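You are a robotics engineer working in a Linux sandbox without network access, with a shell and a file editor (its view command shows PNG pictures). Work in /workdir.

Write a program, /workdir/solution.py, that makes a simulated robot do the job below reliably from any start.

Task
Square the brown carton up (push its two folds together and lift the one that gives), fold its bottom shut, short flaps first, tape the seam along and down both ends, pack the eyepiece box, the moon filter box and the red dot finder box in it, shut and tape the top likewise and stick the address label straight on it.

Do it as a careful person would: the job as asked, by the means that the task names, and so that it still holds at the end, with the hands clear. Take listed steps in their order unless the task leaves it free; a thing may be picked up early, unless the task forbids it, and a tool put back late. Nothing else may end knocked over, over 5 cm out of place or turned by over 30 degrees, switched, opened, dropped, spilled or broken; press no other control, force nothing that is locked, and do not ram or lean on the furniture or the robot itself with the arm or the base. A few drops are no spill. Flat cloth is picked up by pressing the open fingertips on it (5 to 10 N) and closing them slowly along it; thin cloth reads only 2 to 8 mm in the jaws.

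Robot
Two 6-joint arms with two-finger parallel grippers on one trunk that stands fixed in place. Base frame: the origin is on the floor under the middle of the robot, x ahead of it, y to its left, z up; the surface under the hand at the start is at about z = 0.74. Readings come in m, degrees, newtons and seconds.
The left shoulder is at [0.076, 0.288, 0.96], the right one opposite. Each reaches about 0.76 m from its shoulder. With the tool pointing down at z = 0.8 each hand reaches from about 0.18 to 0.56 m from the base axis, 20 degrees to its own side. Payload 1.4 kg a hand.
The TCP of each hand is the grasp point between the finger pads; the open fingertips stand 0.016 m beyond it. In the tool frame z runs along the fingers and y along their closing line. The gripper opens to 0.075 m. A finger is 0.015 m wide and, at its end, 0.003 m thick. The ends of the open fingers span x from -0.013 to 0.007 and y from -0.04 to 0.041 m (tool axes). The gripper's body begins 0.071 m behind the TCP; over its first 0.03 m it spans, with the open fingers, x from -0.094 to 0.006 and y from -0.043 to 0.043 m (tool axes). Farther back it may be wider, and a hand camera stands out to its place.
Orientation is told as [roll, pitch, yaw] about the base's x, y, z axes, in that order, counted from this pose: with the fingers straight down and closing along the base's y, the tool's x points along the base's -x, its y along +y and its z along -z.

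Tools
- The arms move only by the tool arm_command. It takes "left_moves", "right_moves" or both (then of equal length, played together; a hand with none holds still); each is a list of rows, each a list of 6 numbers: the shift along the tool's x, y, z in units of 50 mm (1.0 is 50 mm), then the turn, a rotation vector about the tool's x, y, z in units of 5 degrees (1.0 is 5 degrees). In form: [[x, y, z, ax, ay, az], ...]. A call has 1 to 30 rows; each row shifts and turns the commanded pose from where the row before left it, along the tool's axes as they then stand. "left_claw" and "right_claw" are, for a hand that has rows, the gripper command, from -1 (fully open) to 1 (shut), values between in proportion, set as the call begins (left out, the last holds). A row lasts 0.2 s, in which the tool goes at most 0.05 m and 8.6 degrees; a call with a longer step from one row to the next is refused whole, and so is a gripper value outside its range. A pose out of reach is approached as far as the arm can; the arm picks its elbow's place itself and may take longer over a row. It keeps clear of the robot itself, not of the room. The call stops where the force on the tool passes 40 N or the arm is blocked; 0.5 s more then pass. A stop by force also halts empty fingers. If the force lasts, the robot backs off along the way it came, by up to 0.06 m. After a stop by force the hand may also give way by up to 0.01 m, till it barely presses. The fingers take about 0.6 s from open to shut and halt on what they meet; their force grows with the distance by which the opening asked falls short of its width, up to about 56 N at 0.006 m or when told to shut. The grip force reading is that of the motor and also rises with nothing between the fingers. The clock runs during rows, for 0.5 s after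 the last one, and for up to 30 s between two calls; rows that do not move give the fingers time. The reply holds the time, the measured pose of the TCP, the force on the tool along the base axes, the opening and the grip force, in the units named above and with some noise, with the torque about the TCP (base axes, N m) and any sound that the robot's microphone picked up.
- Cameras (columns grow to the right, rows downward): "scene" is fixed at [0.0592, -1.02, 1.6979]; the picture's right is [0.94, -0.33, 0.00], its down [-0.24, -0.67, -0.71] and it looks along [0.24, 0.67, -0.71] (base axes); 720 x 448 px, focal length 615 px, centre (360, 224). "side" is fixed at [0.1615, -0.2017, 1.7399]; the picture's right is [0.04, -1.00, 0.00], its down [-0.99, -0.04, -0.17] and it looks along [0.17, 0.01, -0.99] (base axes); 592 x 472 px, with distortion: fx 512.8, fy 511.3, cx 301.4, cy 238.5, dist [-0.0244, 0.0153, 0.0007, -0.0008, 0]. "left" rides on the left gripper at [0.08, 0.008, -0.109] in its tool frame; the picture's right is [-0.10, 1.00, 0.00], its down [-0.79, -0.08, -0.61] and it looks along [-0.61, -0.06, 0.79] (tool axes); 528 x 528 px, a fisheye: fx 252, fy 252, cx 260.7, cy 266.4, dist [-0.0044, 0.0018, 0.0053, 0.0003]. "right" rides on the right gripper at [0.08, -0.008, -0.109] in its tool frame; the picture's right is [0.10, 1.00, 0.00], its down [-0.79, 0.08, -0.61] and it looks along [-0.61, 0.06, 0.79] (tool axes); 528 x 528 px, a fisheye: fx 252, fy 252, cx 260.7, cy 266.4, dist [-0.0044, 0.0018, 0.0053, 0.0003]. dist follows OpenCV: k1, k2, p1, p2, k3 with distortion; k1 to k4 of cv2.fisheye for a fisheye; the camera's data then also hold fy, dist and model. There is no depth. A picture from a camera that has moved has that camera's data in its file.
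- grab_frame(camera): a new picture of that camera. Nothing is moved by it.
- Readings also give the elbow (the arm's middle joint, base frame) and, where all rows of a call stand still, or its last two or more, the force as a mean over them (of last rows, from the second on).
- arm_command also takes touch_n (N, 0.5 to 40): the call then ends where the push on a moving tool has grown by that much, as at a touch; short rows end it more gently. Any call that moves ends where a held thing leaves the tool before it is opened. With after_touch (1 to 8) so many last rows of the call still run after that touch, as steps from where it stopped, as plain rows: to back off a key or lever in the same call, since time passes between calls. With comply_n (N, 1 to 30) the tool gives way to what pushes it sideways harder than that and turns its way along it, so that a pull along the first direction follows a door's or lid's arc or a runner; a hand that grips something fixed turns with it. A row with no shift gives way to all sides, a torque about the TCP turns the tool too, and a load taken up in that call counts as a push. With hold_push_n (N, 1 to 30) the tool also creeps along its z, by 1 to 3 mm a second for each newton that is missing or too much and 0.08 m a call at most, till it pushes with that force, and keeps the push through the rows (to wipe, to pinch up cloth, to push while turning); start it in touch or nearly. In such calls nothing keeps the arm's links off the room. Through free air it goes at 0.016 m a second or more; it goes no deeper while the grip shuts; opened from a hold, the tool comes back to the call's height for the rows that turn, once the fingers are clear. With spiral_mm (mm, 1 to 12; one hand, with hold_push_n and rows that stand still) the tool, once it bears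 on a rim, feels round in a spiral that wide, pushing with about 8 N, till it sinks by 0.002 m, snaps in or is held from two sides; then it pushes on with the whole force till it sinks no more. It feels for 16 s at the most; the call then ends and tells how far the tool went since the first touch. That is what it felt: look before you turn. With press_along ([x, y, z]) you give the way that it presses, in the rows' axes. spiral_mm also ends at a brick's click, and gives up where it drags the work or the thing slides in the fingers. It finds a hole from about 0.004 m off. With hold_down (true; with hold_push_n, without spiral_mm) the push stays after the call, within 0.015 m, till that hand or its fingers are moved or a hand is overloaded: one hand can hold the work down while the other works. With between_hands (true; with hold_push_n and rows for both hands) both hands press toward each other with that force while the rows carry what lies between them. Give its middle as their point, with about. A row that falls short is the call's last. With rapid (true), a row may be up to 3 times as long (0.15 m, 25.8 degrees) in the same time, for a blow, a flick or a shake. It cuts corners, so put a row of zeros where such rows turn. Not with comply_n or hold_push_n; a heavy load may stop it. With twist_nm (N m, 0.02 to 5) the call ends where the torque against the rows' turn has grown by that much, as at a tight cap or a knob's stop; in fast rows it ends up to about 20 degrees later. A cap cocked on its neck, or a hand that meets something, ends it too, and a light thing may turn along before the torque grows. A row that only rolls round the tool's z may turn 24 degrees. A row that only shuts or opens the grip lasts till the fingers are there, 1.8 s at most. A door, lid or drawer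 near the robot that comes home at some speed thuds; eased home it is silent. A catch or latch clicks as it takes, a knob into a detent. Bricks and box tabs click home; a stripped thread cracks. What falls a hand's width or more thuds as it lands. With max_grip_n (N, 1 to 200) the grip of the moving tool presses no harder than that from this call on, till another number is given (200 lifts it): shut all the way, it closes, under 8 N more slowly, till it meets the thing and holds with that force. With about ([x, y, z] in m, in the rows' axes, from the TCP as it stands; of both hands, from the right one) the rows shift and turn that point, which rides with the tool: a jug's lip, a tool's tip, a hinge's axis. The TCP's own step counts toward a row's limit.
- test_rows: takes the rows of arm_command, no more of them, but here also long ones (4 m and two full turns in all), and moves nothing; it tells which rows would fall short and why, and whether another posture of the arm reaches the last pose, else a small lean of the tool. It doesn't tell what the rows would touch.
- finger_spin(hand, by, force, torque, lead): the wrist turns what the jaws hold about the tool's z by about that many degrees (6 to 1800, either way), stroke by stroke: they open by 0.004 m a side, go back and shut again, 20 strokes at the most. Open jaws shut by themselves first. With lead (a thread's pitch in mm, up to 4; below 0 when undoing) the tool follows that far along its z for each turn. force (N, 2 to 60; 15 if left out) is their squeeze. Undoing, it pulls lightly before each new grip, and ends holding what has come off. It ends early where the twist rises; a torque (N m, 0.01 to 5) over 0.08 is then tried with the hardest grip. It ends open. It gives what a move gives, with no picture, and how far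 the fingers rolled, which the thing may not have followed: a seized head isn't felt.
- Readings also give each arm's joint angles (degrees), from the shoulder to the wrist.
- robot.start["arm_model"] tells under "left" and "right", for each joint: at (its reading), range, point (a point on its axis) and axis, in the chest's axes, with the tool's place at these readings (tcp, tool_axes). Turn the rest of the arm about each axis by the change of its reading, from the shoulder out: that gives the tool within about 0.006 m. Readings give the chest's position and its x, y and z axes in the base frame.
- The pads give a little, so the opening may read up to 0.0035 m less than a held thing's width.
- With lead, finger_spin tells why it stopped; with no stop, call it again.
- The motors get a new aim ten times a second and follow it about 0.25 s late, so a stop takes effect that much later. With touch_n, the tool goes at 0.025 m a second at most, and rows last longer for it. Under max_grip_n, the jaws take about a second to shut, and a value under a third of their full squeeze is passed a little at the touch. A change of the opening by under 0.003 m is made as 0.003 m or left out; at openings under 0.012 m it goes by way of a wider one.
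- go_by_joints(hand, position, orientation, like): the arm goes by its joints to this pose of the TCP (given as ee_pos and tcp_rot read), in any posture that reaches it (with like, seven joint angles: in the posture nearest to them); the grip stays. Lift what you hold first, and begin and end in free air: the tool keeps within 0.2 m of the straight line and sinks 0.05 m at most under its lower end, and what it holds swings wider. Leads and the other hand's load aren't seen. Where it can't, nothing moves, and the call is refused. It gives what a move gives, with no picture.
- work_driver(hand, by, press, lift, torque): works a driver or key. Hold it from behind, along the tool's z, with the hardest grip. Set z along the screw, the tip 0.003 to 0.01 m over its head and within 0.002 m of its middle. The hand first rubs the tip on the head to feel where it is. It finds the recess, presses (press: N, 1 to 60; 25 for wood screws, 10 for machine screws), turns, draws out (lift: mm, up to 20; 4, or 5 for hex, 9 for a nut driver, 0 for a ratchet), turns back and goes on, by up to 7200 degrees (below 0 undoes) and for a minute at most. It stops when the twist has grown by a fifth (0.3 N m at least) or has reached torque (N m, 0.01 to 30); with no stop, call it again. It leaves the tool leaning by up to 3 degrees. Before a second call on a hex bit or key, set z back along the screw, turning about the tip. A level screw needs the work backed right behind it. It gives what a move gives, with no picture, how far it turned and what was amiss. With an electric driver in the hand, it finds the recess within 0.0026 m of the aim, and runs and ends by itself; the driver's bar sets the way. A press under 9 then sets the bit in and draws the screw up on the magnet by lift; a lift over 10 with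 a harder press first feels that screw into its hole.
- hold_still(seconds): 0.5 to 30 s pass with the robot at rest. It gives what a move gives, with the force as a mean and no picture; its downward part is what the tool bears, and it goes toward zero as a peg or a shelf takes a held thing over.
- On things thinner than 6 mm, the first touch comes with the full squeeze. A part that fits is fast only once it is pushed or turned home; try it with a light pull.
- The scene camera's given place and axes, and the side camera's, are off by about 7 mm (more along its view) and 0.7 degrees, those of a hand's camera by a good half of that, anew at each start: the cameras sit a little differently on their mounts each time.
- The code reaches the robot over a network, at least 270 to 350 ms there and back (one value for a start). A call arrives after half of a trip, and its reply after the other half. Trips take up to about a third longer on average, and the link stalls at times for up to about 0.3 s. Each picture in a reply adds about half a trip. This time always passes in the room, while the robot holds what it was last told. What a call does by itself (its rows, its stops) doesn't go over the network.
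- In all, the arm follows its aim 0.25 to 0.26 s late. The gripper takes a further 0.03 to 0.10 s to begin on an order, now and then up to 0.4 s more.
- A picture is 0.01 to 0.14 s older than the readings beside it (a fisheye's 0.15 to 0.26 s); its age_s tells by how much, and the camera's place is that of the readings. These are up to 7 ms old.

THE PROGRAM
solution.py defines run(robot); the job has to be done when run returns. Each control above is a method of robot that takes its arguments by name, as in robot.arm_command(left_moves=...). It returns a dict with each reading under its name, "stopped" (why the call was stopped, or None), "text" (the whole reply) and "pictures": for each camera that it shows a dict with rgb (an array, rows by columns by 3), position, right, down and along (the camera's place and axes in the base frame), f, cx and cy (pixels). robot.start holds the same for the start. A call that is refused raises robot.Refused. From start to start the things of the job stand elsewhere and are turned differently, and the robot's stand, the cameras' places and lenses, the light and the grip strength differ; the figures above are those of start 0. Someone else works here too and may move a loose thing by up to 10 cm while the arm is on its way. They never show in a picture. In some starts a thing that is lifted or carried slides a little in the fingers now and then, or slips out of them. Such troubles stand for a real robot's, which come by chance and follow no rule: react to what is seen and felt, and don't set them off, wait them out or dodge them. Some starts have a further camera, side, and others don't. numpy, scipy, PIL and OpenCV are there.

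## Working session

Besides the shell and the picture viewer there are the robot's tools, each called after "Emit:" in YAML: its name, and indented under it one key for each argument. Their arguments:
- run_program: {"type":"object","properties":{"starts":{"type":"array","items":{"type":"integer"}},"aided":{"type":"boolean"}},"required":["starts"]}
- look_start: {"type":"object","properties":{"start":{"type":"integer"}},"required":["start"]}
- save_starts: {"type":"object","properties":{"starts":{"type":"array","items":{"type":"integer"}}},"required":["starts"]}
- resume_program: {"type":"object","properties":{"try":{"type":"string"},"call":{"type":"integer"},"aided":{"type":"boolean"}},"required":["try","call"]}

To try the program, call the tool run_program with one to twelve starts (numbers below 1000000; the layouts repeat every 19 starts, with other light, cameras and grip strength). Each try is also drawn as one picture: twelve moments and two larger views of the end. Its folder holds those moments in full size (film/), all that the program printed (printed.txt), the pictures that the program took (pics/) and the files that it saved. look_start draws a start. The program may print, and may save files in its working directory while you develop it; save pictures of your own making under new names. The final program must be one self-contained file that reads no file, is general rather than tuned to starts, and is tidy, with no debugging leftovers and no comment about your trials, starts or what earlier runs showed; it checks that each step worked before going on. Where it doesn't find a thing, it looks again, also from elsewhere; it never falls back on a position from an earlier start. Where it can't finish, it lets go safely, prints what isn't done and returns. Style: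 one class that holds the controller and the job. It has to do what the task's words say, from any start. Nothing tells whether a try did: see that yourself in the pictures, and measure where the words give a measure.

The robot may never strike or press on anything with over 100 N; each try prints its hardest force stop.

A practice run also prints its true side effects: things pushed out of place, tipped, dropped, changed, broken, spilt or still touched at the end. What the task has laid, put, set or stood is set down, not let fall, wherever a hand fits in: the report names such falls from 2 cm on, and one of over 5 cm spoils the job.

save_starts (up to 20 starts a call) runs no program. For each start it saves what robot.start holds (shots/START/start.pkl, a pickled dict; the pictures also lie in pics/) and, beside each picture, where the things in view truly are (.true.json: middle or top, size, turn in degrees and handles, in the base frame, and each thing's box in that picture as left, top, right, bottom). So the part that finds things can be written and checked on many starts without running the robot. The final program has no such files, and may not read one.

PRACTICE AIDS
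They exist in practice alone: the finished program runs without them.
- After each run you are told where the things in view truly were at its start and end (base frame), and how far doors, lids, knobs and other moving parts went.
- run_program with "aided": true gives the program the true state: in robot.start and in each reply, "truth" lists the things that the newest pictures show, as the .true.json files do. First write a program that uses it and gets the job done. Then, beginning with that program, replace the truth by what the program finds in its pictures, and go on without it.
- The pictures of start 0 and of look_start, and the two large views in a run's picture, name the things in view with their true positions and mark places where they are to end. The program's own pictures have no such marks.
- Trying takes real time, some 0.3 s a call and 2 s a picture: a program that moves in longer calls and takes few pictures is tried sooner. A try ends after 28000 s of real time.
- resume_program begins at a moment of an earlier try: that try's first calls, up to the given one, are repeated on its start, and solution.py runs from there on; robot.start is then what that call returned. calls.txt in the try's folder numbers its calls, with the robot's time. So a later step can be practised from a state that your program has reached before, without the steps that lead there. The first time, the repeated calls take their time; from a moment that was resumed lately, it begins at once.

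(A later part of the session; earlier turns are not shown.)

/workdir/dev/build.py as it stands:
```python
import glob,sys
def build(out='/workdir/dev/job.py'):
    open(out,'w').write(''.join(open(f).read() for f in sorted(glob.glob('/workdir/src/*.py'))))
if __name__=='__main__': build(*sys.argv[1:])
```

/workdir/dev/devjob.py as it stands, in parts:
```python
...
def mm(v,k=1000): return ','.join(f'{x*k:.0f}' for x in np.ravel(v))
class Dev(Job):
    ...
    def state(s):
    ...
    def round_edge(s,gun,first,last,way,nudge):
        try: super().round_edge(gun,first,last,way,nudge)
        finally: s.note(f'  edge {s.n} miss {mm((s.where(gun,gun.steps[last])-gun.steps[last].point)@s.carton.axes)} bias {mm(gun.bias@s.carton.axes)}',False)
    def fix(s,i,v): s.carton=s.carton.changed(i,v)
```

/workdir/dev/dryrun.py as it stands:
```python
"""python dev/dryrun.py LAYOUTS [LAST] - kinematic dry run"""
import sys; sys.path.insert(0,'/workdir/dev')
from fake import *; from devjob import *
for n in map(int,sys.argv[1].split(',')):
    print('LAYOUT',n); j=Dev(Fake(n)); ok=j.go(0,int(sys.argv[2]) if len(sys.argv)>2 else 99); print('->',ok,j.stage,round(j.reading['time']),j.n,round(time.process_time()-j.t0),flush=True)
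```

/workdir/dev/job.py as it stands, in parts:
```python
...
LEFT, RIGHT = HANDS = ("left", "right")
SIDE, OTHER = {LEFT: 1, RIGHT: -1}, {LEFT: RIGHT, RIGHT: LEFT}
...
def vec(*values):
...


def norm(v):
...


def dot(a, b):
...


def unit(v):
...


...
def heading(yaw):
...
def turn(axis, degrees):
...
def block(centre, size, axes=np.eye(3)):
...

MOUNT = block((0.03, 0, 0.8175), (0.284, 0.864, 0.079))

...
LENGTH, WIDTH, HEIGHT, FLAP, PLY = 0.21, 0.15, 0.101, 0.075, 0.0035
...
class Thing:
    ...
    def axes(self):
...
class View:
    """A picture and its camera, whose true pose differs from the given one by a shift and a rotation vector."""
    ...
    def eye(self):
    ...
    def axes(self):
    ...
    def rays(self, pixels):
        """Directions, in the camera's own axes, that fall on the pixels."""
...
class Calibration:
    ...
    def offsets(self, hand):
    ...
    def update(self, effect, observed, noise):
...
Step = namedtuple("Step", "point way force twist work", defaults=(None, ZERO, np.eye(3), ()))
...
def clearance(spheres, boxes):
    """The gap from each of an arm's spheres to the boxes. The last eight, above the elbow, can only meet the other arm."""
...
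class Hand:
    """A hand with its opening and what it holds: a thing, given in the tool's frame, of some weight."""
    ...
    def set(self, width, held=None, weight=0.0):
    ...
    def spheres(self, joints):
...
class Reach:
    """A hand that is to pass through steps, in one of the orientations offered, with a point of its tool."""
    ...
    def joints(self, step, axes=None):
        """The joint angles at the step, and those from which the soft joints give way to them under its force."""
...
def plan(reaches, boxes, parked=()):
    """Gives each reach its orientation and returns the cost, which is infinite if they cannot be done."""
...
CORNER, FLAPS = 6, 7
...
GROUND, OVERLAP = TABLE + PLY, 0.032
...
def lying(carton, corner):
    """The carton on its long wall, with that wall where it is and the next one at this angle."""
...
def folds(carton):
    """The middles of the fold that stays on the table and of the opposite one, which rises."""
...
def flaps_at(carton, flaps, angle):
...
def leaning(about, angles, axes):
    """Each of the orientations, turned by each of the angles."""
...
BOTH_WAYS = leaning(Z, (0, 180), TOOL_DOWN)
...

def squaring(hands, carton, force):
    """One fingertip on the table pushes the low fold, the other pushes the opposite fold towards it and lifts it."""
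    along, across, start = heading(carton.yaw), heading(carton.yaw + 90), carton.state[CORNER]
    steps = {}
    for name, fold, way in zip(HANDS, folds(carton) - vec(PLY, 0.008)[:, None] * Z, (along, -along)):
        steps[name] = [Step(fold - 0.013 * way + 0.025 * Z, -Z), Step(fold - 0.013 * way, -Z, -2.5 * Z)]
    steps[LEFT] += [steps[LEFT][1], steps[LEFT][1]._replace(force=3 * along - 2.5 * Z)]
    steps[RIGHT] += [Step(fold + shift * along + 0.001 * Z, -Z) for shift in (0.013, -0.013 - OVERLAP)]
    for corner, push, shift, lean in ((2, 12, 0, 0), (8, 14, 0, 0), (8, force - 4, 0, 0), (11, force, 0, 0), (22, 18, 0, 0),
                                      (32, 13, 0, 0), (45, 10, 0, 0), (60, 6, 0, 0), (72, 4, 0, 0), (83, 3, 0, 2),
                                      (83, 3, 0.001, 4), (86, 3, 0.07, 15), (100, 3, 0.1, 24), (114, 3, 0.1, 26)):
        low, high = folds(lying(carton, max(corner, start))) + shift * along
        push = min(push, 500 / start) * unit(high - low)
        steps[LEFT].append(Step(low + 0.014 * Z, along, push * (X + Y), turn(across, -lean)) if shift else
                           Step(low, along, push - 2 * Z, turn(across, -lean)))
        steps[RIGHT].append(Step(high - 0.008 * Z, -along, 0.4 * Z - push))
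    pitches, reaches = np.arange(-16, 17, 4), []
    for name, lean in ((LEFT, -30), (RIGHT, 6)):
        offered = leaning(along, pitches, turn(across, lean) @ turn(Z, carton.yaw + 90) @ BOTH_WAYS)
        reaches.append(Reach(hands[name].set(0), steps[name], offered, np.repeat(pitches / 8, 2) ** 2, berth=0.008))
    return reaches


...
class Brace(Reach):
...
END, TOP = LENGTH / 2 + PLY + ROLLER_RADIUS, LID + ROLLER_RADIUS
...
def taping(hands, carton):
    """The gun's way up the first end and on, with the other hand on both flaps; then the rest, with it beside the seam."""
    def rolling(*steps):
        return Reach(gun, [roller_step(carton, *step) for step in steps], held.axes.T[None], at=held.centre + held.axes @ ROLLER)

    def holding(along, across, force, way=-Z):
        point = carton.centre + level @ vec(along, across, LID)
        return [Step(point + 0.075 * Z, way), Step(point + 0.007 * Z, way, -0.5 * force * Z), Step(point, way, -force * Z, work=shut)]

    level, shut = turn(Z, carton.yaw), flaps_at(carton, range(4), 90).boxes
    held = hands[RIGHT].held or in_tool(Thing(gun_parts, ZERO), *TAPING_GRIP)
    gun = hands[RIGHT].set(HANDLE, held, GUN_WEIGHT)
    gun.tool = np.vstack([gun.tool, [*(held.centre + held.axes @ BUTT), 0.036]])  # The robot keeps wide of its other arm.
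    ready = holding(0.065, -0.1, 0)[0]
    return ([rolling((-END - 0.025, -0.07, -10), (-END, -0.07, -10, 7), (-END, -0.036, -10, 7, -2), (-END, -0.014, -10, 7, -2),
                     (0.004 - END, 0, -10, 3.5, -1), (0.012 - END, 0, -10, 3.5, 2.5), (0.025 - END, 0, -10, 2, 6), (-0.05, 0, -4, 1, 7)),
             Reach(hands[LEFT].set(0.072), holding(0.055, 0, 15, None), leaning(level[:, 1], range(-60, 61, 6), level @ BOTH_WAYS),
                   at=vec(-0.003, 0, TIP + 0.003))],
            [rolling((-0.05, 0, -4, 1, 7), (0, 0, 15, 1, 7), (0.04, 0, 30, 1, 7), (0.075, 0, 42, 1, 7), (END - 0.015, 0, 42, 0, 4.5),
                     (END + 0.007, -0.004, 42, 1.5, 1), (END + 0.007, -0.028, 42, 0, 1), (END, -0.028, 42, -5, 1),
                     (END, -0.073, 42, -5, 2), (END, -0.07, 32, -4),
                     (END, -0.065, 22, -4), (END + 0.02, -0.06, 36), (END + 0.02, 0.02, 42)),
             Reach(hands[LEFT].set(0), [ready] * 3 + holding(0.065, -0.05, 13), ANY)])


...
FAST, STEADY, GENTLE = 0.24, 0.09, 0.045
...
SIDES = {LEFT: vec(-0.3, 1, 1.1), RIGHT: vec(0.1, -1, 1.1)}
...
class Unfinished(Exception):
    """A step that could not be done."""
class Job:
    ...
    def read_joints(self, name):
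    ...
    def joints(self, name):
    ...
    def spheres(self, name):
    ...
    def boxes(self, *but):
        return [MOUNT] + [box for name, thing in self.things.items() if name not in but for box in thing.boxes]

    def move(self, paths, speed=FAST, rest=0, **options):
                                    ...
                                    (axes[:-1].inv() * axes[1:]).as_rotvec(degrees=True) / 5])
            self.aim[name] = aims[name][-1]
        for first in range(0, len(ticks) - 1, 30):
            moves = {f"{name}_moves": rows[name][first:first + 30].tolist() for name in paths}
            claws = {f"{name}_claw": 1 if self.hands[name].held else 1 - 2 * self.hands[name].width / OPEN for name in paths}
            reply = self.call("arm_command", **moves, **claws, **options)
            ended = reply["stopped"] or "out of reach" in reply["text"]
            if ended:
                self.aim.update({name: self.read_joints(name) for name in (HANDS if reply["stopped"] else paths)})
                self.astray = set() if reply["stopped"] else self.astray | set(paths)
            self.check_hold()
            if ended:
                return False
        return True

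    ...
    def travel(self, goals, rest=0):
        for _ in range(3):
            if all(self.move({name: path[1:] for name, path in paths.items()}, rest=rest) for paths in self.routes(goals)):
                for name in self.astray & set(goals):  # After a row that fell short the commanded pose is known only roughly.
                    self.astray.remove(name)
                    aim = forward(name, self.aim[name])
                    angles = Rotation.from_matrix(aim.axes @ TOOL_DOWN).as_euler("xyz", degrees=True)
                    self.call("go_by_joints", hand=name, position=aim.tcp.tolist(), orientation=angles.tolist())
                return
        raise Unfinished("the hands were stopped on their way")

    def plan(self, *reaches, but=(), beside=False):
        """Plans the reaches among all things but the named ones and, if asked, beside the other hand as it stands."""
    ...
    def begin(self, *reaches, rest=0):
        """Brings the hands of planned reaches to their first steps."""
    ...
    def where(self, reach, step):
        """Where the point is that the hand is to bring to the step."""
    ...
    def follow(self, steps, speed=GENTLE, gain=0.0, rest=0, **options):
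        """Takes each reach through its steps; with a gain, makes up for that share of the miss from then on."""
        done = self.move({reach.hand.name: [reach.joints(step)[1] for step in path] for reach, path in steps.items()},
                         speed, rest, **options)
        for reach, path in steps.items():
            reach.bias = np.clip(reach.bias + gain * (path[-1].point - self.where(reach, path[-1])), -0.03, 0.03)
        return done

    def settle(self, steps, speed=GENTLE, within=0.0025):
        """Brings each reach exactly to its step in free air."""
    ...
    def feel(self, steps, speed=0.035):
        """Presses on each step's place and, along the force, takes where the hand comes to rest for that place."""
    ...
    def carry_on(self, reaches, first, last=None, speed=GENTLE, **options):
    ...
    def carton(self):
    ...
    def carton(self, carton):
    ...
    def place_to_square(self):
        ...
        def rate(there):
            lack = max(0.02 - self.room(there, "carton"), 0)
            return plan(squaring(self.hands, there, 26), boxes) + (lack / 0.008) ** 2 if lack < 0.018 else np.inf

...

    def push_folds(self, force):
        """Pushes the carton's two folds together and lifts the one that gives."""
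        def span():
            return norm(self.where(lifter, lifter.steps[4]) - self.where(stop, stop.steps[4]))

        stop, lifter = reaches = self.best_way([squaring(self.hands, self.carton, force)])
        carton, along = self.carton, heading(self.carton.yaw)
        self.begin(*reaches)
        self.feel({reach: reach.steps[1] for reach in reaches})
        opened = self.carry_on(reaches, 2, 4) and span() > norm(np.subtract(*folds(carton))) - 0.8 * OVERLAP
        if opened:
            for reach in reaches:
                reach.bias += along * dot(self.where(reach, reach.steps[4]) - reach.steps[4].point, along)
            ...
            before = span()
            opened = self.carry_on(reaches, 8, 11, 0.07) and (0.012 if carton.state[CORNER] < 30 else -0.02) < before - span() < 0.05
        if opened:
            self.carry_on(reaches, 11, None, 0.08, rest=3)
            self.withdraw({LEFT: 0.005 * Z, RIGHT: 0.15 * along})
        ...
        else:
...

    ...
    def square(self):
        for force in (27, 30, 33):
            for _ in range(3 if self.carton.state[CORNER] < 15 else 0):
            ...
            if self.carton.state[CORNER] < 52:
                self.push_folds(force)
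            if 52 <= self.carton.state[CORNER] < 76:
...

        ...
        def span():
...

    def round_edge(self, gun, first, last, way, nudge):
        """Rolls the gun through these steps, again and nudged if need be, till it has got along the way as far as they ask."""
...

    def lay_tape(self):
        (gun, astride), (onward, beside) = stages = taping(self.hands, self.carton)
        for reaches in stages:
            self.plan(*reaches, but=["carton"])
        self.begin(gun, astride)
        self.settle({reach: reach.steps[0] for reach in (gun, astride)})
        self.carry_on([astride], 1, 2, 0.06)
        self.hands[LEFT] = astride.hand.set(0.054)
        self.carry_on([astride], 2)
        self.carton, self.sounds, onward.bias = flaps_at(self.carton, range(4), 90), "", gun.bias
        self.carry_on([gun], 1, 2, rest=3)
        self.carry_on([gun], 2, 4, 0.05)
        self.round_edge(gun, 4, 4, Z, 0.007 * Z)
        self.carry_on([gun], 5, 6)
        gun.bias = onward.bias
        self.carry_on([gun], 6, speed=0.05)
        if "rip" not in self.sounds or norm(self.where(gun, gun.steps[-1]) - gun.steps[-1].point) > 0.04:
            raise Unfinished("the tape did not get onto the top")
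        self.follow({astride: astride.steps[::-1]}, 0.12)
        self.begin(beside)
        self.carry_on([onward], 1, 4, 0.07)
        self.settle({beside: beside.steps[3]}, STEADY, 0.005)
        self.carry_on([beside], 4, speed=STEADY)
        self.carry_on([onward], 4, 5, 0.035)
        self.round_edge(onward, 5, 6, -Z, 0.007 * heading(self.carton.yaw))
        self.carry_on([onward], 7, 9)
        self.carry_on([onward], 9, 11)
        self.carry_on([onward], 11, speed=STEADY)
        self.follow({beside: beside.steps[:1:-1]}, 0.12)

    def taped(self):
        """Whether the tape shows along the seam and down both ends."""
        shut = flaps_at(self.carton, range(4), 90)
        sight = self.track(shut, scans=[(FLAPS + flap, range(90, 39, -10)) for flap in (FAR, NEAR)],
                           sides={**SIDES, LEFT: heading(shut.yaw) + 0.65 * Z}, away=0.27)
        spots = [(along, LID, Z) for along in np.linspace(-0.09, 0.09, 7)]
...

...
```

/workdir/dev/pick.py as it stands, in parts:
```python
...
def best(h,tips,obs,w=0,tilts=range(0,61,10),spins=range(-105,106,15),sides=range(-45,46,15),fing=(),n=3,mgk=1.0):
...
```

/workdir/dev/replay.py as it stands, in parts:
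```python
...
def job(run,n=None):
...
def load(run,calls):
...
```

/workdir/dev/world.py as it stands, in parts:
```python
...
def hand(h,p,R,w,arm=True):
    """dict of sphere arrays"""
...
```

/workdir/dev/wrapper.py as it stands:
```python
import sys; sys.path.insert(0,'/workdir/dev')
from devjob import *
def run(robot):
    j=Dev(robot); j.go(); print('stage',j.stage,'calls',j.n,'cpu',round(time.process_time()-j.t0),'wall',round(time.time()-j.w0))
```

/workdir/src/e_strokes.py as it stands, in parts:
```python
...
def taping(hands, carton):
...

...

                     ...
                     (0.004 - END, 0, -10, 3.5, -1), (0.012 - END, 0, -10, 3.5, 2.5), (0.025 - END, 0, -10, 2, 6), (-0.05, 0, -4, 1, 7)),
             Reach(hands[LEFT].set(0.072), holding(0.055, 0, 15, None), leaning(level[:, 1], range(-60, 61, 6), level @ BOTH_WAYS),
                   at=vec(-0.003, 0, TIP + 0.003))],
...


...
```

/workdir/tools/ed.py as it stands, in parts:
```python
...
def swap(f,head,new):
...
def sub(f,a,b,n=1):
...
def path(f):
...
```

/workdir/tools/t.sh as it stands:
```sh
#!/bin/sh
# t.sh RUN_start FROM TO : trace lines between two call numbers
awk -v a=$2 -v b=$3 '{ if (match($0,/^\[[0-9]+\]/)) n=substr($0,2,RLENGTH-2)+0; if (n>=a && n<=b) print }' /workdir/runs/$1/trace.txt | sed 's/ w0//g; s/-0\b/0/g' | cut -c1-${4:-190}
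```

```bash
cd /workdir && rm -rf /tmp/src_070 && cp -r src /tmp/src_070 && cp dev/wrapper.py solution.py && cat > /tmp/e.py <<'EOF'
import sys; sys.path.insert(0,'/workdir/tools')
from ed import *
sub('a','MOUNT = block((0.03, 0, 0.8175), (0.284, 0.864, 0.079))','TRUNK = [block((0.03, 0, 0.8175), (0.284, 0.864, 0.079)), block((-0.04, 0, 1.3), (0.13, 0.13, 0.9))]')
sub('f','return [MOUNT] + [box','return TRUNK + [box')
sub('f','''                self.aim.update({name: self.read_joints(name) for name in (HANDS if reply["stopped"] else paths)})
                self.astray = set() if reply["stopped"] else self.astray | set(paths)
''','''                self.astray.update(HANDS if reply["stopped"] else paths)
                self.aim.update({name: self.read_joints(name) for name in (HANDS if reply["stopped"] else paths)})
''')
sub('f','# After a row that fell short the commanded pose is known only roughly.','# After a stop the commanded pose is known only roughly.')
sub('f','reach.bias + gain * (path[-1].point - self.where(reach, path[-1]))','reach.bias + np.dot(gain, path[-1].point - self.where(reach, path[-1]))')
swap('e','def squaring','''
def squaring(hands, carton, slant=-7):
    """One fingertip on the table pushes the low fold; the other, at a slant, pushes the opposite fold towards it and lifts it."""
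    along, across, start = heading(carton.yaw), heading(carton.yaw + 90), carton.state[CORNER]
    steps, slanted = {}, turn(across, (slant - 6) * (start < 15))
    for name, fold, way in zip(HANDS, folds(carton) - vec(PLY, 0.008)[:, None] * Z, (along, -along)):
        steps[name] = [Step(fold - 0.013 * way + 0.025 * Z, -Z), Step(fold - 0.013 * way, -Z, -2.5 * Z)]
    steps[LEFT] += [steps[LEFT][1], steps[LEFT][1]._replace(force=3 * along - 2.5 * Z)]
    steps[RIGHT] += [Step(fold + shift * along + 0.001 * Z, -Z) for shift in (0.013, -0.013 - OVERLAP)]
    for corner, push, shift, lean in ((2, 12, 0, 0), (5, 14, 0, 0), (6.5, 22, 0, 0), (7, 27, 0, 0), (12, 25, 0, 0), (22, 18, 0, 0),
                                      (32, 13, 0, 0), (45, 10, 0, 0), (60, 6, 0, 0), (72, 4, 0, 0), (83, 3, 0, 2),
                                      (83, 3, 0.001, 4), (86, 3, 0.07, 15), (100, 3, 0.1, 24), (114, 3, 0.1, 26)):
        low, high = folds(lying(carton, max(corner, start))) + shift * along
        push = min(push, 500 / start) * unit(high - low)
        steps[LEFT].append(Step(low + 0.014 * Z, along, push * (X + Y), turn(across, -lean)) if shift else
                           Step(low, along, push - 2 * Z, turn(across, -lean)))
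        steps[RIGHT].append(Step(high - 0.008 * Z, -along, 0.4 * Z - push))
    steps[RIGHT][:9] = [step._replace(twist=slanted) for step in steps[RIGHT][:9]]
    pitches, reaches = np.arange(-16, 17, 4), []
    for name, lean in ((LEFT, -30), (RIGHT, 6)):
        offered = leaning(along, pitches, turn(across, lean) @ turn(Z, carton.yaw + 90) @ BOTH_WAYS)
        reaches.append(Reach(hands[name].set(0), steps[name], offered, np.repeat(pitches / 8, 2) ** 2, berth=0.008))
    return reaches
''')
sub('g','plan(squaring(self.hands, there, 26), boxes)','plan(squaring(self.hands, there), boxes)')
sub('g','def push_folds(self, force):','def push_folds(self, slant):')
sub('g','squaring(self.hands, self.carton, force)','squaring(self.hands, self.carton, slant)')
sub('g','self.carry_on(reaches, 8, 11, 0.07)','self.carry_on(reaches, 8, 12, 0.07)')
sub('g','(0.012 if carton.state[CORNER] < 30 else -0.02) < before - span() < 0.05','(0.012 if carton.state[CORNER] < 30 else -0.02) < before - span() < 0.05')
sub('g','self.carry_on(reaches, 11, None, 0.08, rest=3)','self.carry_on(reaches, 12, None, 0.08, rest=3)')
sub('g','for force in (27, 30, 33):','for slant in (-7, -11, -3):')
sub('g','self.push_folds(force)','self.push_folds(slant)')
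sub('e','''(-END, -0.036, -10, 7, -2), (-END, -0.014, -10, 7, -2),
                     (0.004 - END, 0, -10, 3.5, -1), (0.012 - END, 0, -10, 3.5, 2.5), (0.025 - END, 0, -10, 2, 6), (-0.05, 0, -4, 1, 7)),''',
'''(-END, -0.045, -10, 7, -2), (-END, -0.02, -10, 7, -2),
                     (-END, -0.018, -10, 1.5), (0.02 - END, 0.001, -10, 0.3), (0.024 - END, 0, -10, 0.5, 6), (-0.05, 0, -4, 0.7, 7)),''')
sub('e','(END, -0.028, 42, -5, 1),\n                     (END, -0.073, 42, -5, 2), (END, -0.07, 32, -4),','(END, -0.028, 42, -6.5, 1),\n                     (END, -0.073, 42, -6.5, 2), (END, -0.07, 32, -4),')
sub('e','holding(0.065, -0.05, 13)','holding(0.065, -0.05, 16)')
swap('g','def round_edge','''
    def roll(self, gun, first, last, speed=GENTLE, rest=0):
        """Rolls the gun through these steps and steers it back onto the seam after each."""
        across = heading(self.carton.yaw + 90)
        for step in gun.steps[first:last]:
            self.follow({gun: [step]}, speed, 0.7 * np.outer(across, across), rest)

    def round_edge(self, gun, first, last, way, nudge):
        """Rolls the gun through these steps, again and nudged if need be, till it has got as far as the way."""
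        start, bias = self.where(gun, gun.steps[first]), gun.bias
        for _ in range(4):
            self.carry_on([gun], first, last, 0.03)
            if dot(self.where(gun, gun.steps[first]) - start - way, way) > 0:
                return gun.bias - bias
            gun.bias = gun.bias + nudge
        raise Unfinished("the gun's roller caught on an edge")
''')
swap('g','def lay_tape','''
    def lay_tape(self):
        (gun, astride), (onward, beside) = stages = taping(self.hands, self.carton)
        for reaches in stages:
            self.plan(*reaches, but=["carton"])
        seam = heading(self.carton.yaw)
        self.begin(gun, astride)
        self.settle({reach: reach.steps[0] for reach in (gun, astride)})
        self.carry_on([astride], 1, 2, 0.06)
        self.hands[LEFT] = astride.hand.set(0.054)
        self.carry_on([astride], 2)
        self.carton, self.sounds, free = flaps_at(self.carton, range(4), 90), "", gun.bias
        self.roll(gun, 1, 2, rest=3)
        self.roll(gun, 2, 4)
        self.feel({gun: gun.steps[4]}, 0.07)
        self.round_edge(gun, 5, 6, 0.011 * seam, 0.005 * Z)
        gun.bias = gun.bias * (X + Y) + free * Z
        self.roll(gun, 6, 8)
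        if "rip" not in self.sounds or norm(self.where(gun, gun.steps[-1]) - gun.steps[-1].point) > 0.04:
            raise Unfinished("the tape did not get onto the top")
        self.follow({astride: astride.steps[::-1]}, 0.12)
        self.begin(beside)
        onward.bias = gun.bias + seam * dot(free - gun.bias, seam)
        self.roll(onward, 1, 4, 0.07)
        self.settle({beside: beside.steps[3]}, STEADY, 0.005)
        self.carry_on([beside], 4, speed=STEADY)
        self.roll(onward, 4, 5, 0.035)
        self.round_edge(onward, 5, 7, -0.015 * Z, 0.007 * seam)
        self.roll(onward, 7, 9)
        self.carry_on([onward], 9, 11)
        self.carry_on([onward], 11, speed=STEADY)
        self.follow({beside: beside.steps[:1:-1]}, 0.12)
''')
sub('g','''        start, bias = self.where(gun, gun.steps[first]), gun.bias
''','''        start = self.where(gun, gun.steps[first])
''')
sub('g','return gun.bias - bias','return')
sub('g','sides={**SIDES, LEFT: heading(shut.yaw) + 0.65 * Z}','sides={name: side * heading(shut.yaw) + 0.7 * Z for name, side in SIDE.items()}')
sub('dev/devjob.py','(s.where(gun,gun.steps[last])-gun.steps[last].point)','(s.where(gun,gun.steps[last-1])-gun.steps[last-1].point)')
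EOF
python /tmp/e.py && grep -n MOUNT -r src dev/*.py | grep -v job.py; python dev/build.py && cat tools/dry.sh; tools/t.sh 068_start17 416 424
```

```text
#!/bin/sh
# dry.sh LAYOUTS_A LAYOUTS_B STEPS [width]
cd /workdir; python dev/dryrun.py $1 $3 > /tmp/o1 2>&1 &
python dev/dryrun.py $2 $3 > /tmp/o2 2>&1; wait
cat /tmp/o1 /tmp/o2 | grep -v "^==" | tr '\n' ' ' | sed -E 's/LAYOUT/\n/g; s/  */ /g; s#/t[0-9]+a-?[0-9]+c-?[0-9]+##g; s/ [0-9]+ ([a-z_]{3,6}) ([lr][0-9i])/ \1 \2/g' | cut -c1-${4:-300}
[416] 837 settle |l 377,-114,1003 e1,1,-2 F1,-1,2 w72 |r 573,-310,1041 e-10,3,-28 F-3,1,-5 w22 held -4,1,4 hd -5,-1,3 G=578,-316,993,131,91
[417] 838 settle |l 376,-114,1012 e1,2,5 F-3,3,-2 w72 |r 574,-310,1044 e-8,1,-26 F-1,1,-4 w22 held -5,1,4 hd -5,0,3 G=580,-316,996,129,91
[418] 841 lay_ta |l 365,-102,936 e7,-6,34 F0,0,11 w72 |r 574,-310,1044 e-8,1,-26 F-2,1,-5 w22 held -4,1,4 hd -5,0,3 C=371,-215,866,-45,90 fT=2
[419] 843 lay_ta |l 362,-103,933 e27,-35,80 F-3,2,18 w54 |r 575,-311,1044 e-8,1,-25 F-2,2,-5 w22 held -4,0,4 hd -5,-1,2 C=375,-212,866,-45,90 fT=0 bT=2
[420] 847 lay_ta |l 362,-104,933 e27,-36,81 F-2,2,19 w54 |r 553,-294,1039 e38,-45,1 F8,-7,-3 w22 held -6,-5,0 hd -6,-5,0 G=560,-306,992,130,91
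[421] 849 lay_ta |l 352,-93,934 e17,-25,81 F-3,4,24 w54 |r 551,-287,1096 e35,-38,-18 F3,-4,-5 w22 held -4,-5,1 hd -5,-5,0 C=367,-203,875,-45,90 G=556,-297,1047,133,90
     > heard: rip
[422] 852 round_ |l 364,-107,938 e29,-39,86 F0,-1,0 w54 |r 547,-285,1100 e9,-15,-38 F0,0,-2 w22 held -4,0,4 hd -5,-1,3 C=375,-213,866,-45,90 G=548,-289,1051,139,89
     > heard: rip
     > stopped in row 6 (left hand): the force on the tool passed its limit at 40 N (the readings are from after the stop); the commanded pose is now the measured one
  edge 422 miss 27,8,-5 bias -4,-1,-4
[423] 853 lay_ta |l 364,-107,938 e0,0,0 F1,0,1 w54 |r 535,-267,1098 e5,-6,-16 F3,-1,-3 w22 held -3,-2,1 hd -4,-4,1 G=535,-273,1048,139,90
[424] 856 lay_ta |l 363,-107,938 e0,0,0 F1,0,1 w54 |r 494,-228,1115 e3,-3,15 F2,-1,4 w22 held -4,-1,2 hd -4,-3,0 G=503,-240,1068,117,91
     > heard: rip, rip
```

```bash
cd /workdir && sed -i 's/holding(0.055, 0, 15, None)/holding(0.055, 0, 14, None)/' src/e_strokes.py && python dev/build.py && time tools/dry.sh 0,1,2,3,4,5,6,7,8,9 10,11,12,13,14,15,16,17,18 5 220
```

```text
 0 push_f l5.5 r2.8 stand_ l12.0 r0.3 Trying to tape the bottom: the gun's roller caught on an edge. CRASH 5: KeyError('dry') at let_go:155 < do:2093 < go:147 -> False 4 284 187 25 
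 1 push_f l17.7 r6.9 stand_ l14.0 r0.1 Trying to stand it bottom up: no free way was found for the hands. CRASH 2: KeyError('dry') at let_go:155 < do:2093 < go:147 -> False 1 55 28 17 
 2 stand_ l14.0 r0.5 Trying to tape the bottom: the gun's roller caught on an edge. CRASH 5: KeyError('dry') at let_go:155 < do:2093 < go:147 -> False 4 279 182 41 
 3 stand_ l7.7 r0.5 bend r5.4 l0.0 Trying to tape the bottom: the gun's roller caught on an edge. CRASH 5: KeyError('dry') at let_go:155 < do:2093 < go:147 -> False 4 298 182 34 
 4 stand_ l5.4 r0.3 bend r4.7 l0.0 Trying to tape the bottom: the gun's roller caught on an edge. CRASH 5: KeyError('dry') at let_go:155 < do:2093 < go:147 -> False 4 281 182 34 
 5 push_f l4.9 r2.6 stand_ l5.0 r0.2 Trying to tape the bottom: the gun's roller caught on an edge. CRASH 5: KeyError('dry') at let_go:155 < do:2093 < go:147 -> False 4 277 183 44 
 6 push_f l5.5 r3.4 Trying to tape the bottom: the gun's roller caught on an edge. CRASH 5: KeyError('dry') at let_go:155 < do:2093 < go:147 -> False 4 274 185 38 
 7 push_f l5.3 r6.6 stand_ l6.1 r0.2 bend r7.9 l0.2 bend l8.7 r7.3 Trying to tape the bottom: the gun's roller caught on an edge. CRASH 5: KeyError('dry') at let_go:155 < do:2093 < go:147 -> False 4 281 178 39 
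 8 push_f l5.0 r2.2 stand_ l4.7 r0.2 Trying to tape the bottom: the gun's roller caught on an edge. CRASH 5: KeyError('dry') at let_go:155 < do:2093 < go:147 -> False 4 276 184 39 
 9 push_f l4.4 r2.2 stand_ l5.0 r0.2 Trying to tape the bottom: the gun's roller caught on an edge. CRASH 5: KeyError('dry') at let_go:155 < do:2093 < go:147 -> False 4 275 183 37 
 10 push_f l6.4 r3.4 bend r4.1 l0.1 bend l0.7 r4.0 Trying to tape the bottom: the gun's roller caught on an edge. CRASH 5: KeyError('dry') at let_go:155 < do:2093 < go:147 -> False 4 277 180 29 
 11 push_f l3.8 r4.5 stand_ l4.4 r0.2 bend r4.5 l0.0 bend l0.1 r9.7 Trying to tape the bottom: the gun's roller caught on an edge. CRASH 5: KeyError('dry') at let_go:155 < do:2093 < go:147 -> False 4 296 179 35 
 12 push_f l6.2 r2.7 stand_ l7.8 r0.2 bend r4.6 l0.0 Trying to tape the bottom: the gun's roller caught on an edge. CRASH 5: KeyError('dry') at let_go:155 < do:2093 < go:147 -> False 4 282 178 41 
 13 push_f l5.0 r2.9 stand_ l4.7 r0.4 bend r5.0 l0.0 Trying to tape the bottom: the gun's roller caught on an edge. CRASH 5: KeyError('dry') at let_go:155 < do:2093 < go:147 -> False 4 296 185 40 
 14 Trying to stand it bottom up: there is no place where the hands can get at the work. CRASH 2: KeyError('dry') at let_go:155 < do:2093 < go:147 -> False 1 54 28 24 
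 15 push_f l5.3 r2.2 Trying to stand it bottom up: there is no place where the hands can get at the work. CRASH 2: KeyError('dry') at let_go:155 < do:2093 < go:147 -> False 1 51 28 23 
 16 stand_ l5.4 r0.5 bend r4.8 l0.0 Trying to tape the bottom: the gun's roller caught on an edge. CRASH 5: KeyError('dry') at let_go:155 < do:2093 < go:147 -> False 4 291 183 35 
 17 push_f l4.0 r2.0 stand_ l14.3 r0.5 Trying to tape the bottom: the gun's roller caught on an edge. CRASH 5: KeyError('dry') at let_go:155 < do:2093 < go:147 -> False 4 277 183 35 
 18 stand_ l21.1 r0.4 bend r4.0 l0.0 Trying to tape the bottom: the gun's roller caught on an edge. CRASH 5: KeyError('dry') at let_go:155 < do:2093 < go:147 -> False 4 273 183 41 
real	5m55.999s
user	10m39.050s
sys	0m13.279s
```

```bash
cd /workdir && cat dev/fake.py | head -40; cat > /tmp/mast.py <<'EOF'
import sys; sys.path.insert(0,'/workdir/dev')
from replay import *
for run in sorted(glob.glob('/workdir/runs/06[68]_start*')):
    run=run.split('/')[-1]; j=job(run); f=open(f'/workdir/runs/{run}/log.pkl','rb'); best=[]
    while 1:
        try: n,c,aim,r=pickle.load(f)
        except EOFError: break
        if 'left_ee_pos' not in r: continue
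        j.reading=r
        for h in HANDS:
            sp=Hand(h,j.calibration,0).spheres(j.joints(h)); g=clearance(sp,TRUNK[1:]); k=g.argmin()
            best.append((round(float(g[k])*1000),n,h[0],k-len(g),mm(sp[0][k]),mm(sp[1][k]),'STOP' if r['stopped'] else ''))
    print(run,sorted(best)[:2])
EOF
python /tmp/mast.py
```

```text
"""Kinematic stand-in for the robot."""
import sys,pickle,glob,json; sys.path.insert(0,'/workdir/dev')
from job import *
class Fake:
    class Refused(Exception): pass
    def __init__(s,n):
        s.n=n; s.start=pickle.load(open(f'/workdir/shots/{n%19}/start.pkl','rb')); s.pics=s.start['pictures']; s.r=dict(s.start); s.rows=0; s.calls=0
        s.P={h:(vec(*s.r[h+'_ee_pos']),Rotation.from_euler('xyz',s.r[h+'_tcp_rot'],degrees=True).as_matrix()@TOOL_DOWN) for h in HANDS}
    def rep(s):
        r=dict(s.r); r['pictures']={}; r['stopped']=None; r['text']=''; r['heard']='rip'
        for h,(p,R) in s.P.items(): r[h+'_ee_pos']=list(p); r[h+'_tcp_rot']=list(Rotation.from_matrix(R@TOOL_DOWN).as_euler('xyz',degrees=True))
        return r
    def arm_command(s,**k):
        for h in HANDS:
            rows=k.get(h+'_moves',[]); assert len(rows)<=30
            for row in rows:
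                p,R=s.P[h]; row=np.array(row); m=3 if k.get('rapid') else 1; assert norm(row[:3])<=1.0001*m and norm(row[3:])*5<=8.6*m,row
                s.P[h]=(p+R@row[:3]*.05,R@Rotation.from_rotvec(np.radians(row[3:]*5)).as_matrix())
            if h+'_claw' in k: assert -1<=k[h+'_claw']<=1; s.r[h+'_grip_width']=(1-k[h+'_claw'])*OPEN/2
        s.r['time']+=0.85+0.2*max(len(k.get(h+'_moves',[])) for h in s.P); s.calls+=1
        return s.rep()
    def hold_still(s,seconds): s.r['time']+=seconds; return s.rep()
    def grab_frame(s,camera): s.r['time']+=.5; r=s.rep(); r['pictures']={camera:s.pics[camera]}; return r
066_start4 [(-2, 476, 'r', np.int64(-9), '52,-105,1191', '50', ''), (17, 475, 'r', np.int64(-9), '46,-129,1210', '50', '')]
068_start12 [(-33, 54, 'l', np.int64(-10), '19,82,1160', '50', ''), (-33, 55, 'l', np.int64(-10), '19,82,1160', '50', '')]
068_start17 [(-42, 47, 'l', np.int64(-10), '16,73,1158', '50', ''), (-41, 46, 'l', np.int64(-10), '15,74,1158', '50', '')]
068_start2 [(93, 20, 'l', np.int64(-10), '118,173,1237', '50', ''), (93, 21, 'l', np.int64(-10), '118,173,1237', '50', '')]
068_start5 [(-28, 45, 'l', np.int64(-10), '47,58,1147', '50', ''), (-28, 46, 'l', np.int64(-10), '47,58,1147', '50', '')]
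068_start8 [(-51, 54, 'l', np.int64(-10), '24,63,1148', '50', ''), (-49, 52, 'l', np.int64(-10), '26,64,1149', '50', '')]
```

View /workdir/start0/pics/000_scene.png

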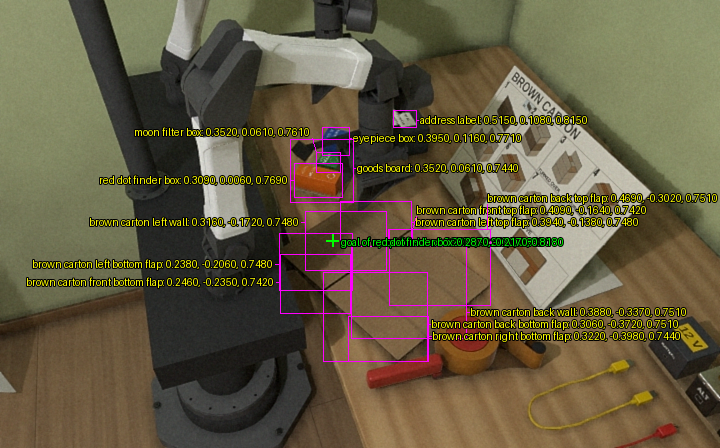

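```bash
cd /workdir && cat > /tmp/m2.py <<'EOF'
import sys; sys.path.insert(0,'/workdir/dev')
from devjob import *
st=pickle.load(open('shots/0/start.pkl','rb')); v=View('scene',st['pictures']['scene'],None)
for px in ((57,2),(97,2),(88,80),(124,80),(108,133),(140,125)):
    r=v.rays(np.array([px],float))[0]@v.axes.T; print(px,mm(v.eye+r*(-v.eye[1]/r[1])))
EOF
python /tmp/m2.py; tools/t.sh 068_start17 43 50 170; tools/t.sh 068_start8 50 55 150
```

```text
(57, 2) -78,0,1267
(97, 2) -21,0,1258
(88, 80) -74,0,1127
(124, 80) -17,0,1116
(108, 133) -72,0,1015
(140, 125) -14,0,1019
[45] 117 travel |l 173,-193,945 e-12,29,34 F1,1,-1 w45 |r 329,-390,1030 e-5,13,-2 F1,0,1 
     > stopped in row 23 (left hand): the arm was blocked (arm near the robot's body); the commanded pose is now the measured one
[46] 118 travel |l 181,-216,928 e-4,7,18 F-1,1,1 w45 |r 330,-398,1030 e-4,5,-1 F1,0,-1 
     > left hand out of reach, approached as far as the arm can: row 2 (row 2: the arm would meet the robot's body; short by 0.009 m and 0.0 degrees)
[47] 120 travel |l 182,-217,928 e-3,6,18 F-1,0,0 w45 |r 333,-402,1030 e0,0,-1 F-1,0,0 
     > left hand out of reach, approached as far as the arm can: row 1 (row 1: the arm would meet the robot's body; short by 0.018 m and 2.0 degrees)
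  let go at 47
[48] 121 let_go |l 172,-202,960 e2,-5,-5 F0,-2,0 w45 |r 330,-403,1084 e1,-4,1 F0,-1,-2 
[49] 123 travel |l 206,-106,958 e1,-6,-2 F-1,-1,0 w45 |r 274,-270,1048 e3,-7,0 F1,0,1 
  track 54 sc60 at 336,-232,818 y-97 err -4,1,0 y0.7 W85/85 fl 0,0,0,0 {} guess 0,-2,0 y0
  54 stand_ l0.6/t35a-0c0 r0.2/t18a180c-104
[52] 150 travel |l 217,-191,911 e2,3,0 F1,2,2 w45 |r 328,-400,1028 e-2,2,3 F0,1,1 
[53] 151 settle |l 218,-191,911 e2,3,0 F0,1,1 w45 |r 328,-400,1028 e-2,2,3 F0,0,0 
[54] 152 settle |l 215,-191,910 e5,1,-1 F0,0,0 w45 |r 328,-401,1028 e-2,2,3 F0,0,2 
[55] 154 settle |l 255,-187,904 e-3,2,0 F-1,2,1 w45 |r 328,-401,1028 e-2,2,3 F0,1,0 
```

```bash
cd /workdir && cat > /tmp/mast.py <<'EOF'
import sys; sys.path.insert(0,'/workdir/dev')
from replay import *
for run in sorted(glob.glob('/workdir/runs/06[68]_start*')):
    run=run.split('/')[-1]; j=job(run); f=open(f'/workdir/runs/{run}/log.pkl','rb'); best=[]
    while 1:
        try: n,c,aim,r=pickle.load(f)
        except EOFError: break
        if 'left_ee_pos' not in r: continue
        j.reading=r
        for h in HANDS:
            sp=Hand(h,j.calibration,0).spheres(j.read_joints(h)); g=norm(sp[0][:,:2]-vec(-.045,0))-.029-sp[1]; k=g.argmin()
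            best.append((round(float(g[k])*1000),n,h[0],int(k-len(g)),mm(sp[0][k]),mm(np.degrees(j.read_joints(h)),1),'STOP' if r['stopped'] else ''))
    print(run,sorted(best)[:1],mm(np.degrees(j.calibration.offsets(LEFT)),1))
EOF
python /tmp/mast.py
```

```text
066_start4 [(66, 476, 'r', -9, '55,-105,1191', '80,30,118,-45,143,-30', '')] 0,0,-0,1,1,2
068_start12 [(28, 54, 'l', -10, '19,86,1163', '90,36,130,-68,134,-72', '')] -0,1,-1,1,-1,-5
068_start17 [(9, 58, 'l', -11, '33,-8,983', '95,31,125,-54,143,-72', '')] 1,0,-0,1,0,-3
068_start2 [(155, 28, 'l', -10, '166,100,1178', '52,39,93,26,87,-21', '')] -0,4,-4,5,0,-2
068_start5 [(30, 48, 'l', -10, '46,59,1147', '84,43,118,-66,119,-81', '')] 0,1,-2,2,1,1
068_start8 [(20, 54, 'l', -10, '23,73,1156', '89,40,122,-68,133,-80', '')] -0,3,-3,4,0,2
```

```bash
cd /workdir && cat > /tmp/e.py <<'EOF'
import sys; sys.path.insert(0,'/workdir/tools')
from ed import *
sub('a','block((-0.04, 0, 1.3), (0.13, 0.13, 0.9))','block((-0.045, 0, 1.3), (0.06, 0.06, 0.9))')
sub('g','''        self.feel({gun: gun.steps[4]}, 0.07)
        self.round_edge(gun, 5, 6, 0.011 * seam, 0.005 * Z)
''','''        self.roll(gun, 4, 5, 0.07)
        gun.bias = gun.bias + seam * dot(self.where(gun, gun.steps[4]) - gun.steps[4].point, seam)
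        self.round_edge(gun, 5, 6, 0.011 * seam, 0.005 * Z + 0.003 * seam)
''')
EOF
python /tmp/e.py; python dev/build.py && time tools/dry.sh 1,2,14 15,17,18 5 220
```

```text
 1 push_f l17.7 r6.9 bend r5.8 l0.1 -> True 5 349 212 29 
 2 stand_ l4.2 r0.5 -> True 5 333 207 48 
 14 stand_ l4.7 r0.3 -> True 5 335 208 33 
 15 push_f l5.3 r2.2 bend r4.3 l0.0 -> True 5 328 210 34 
 17 push_f l4.0 r2.0 -> True 5 328 207 36 
 18 bend r4.0 l0.0 -> True 5 324 207 41 
real	2m1.817s
user	3m40.481s
sys	0m2.230s
```

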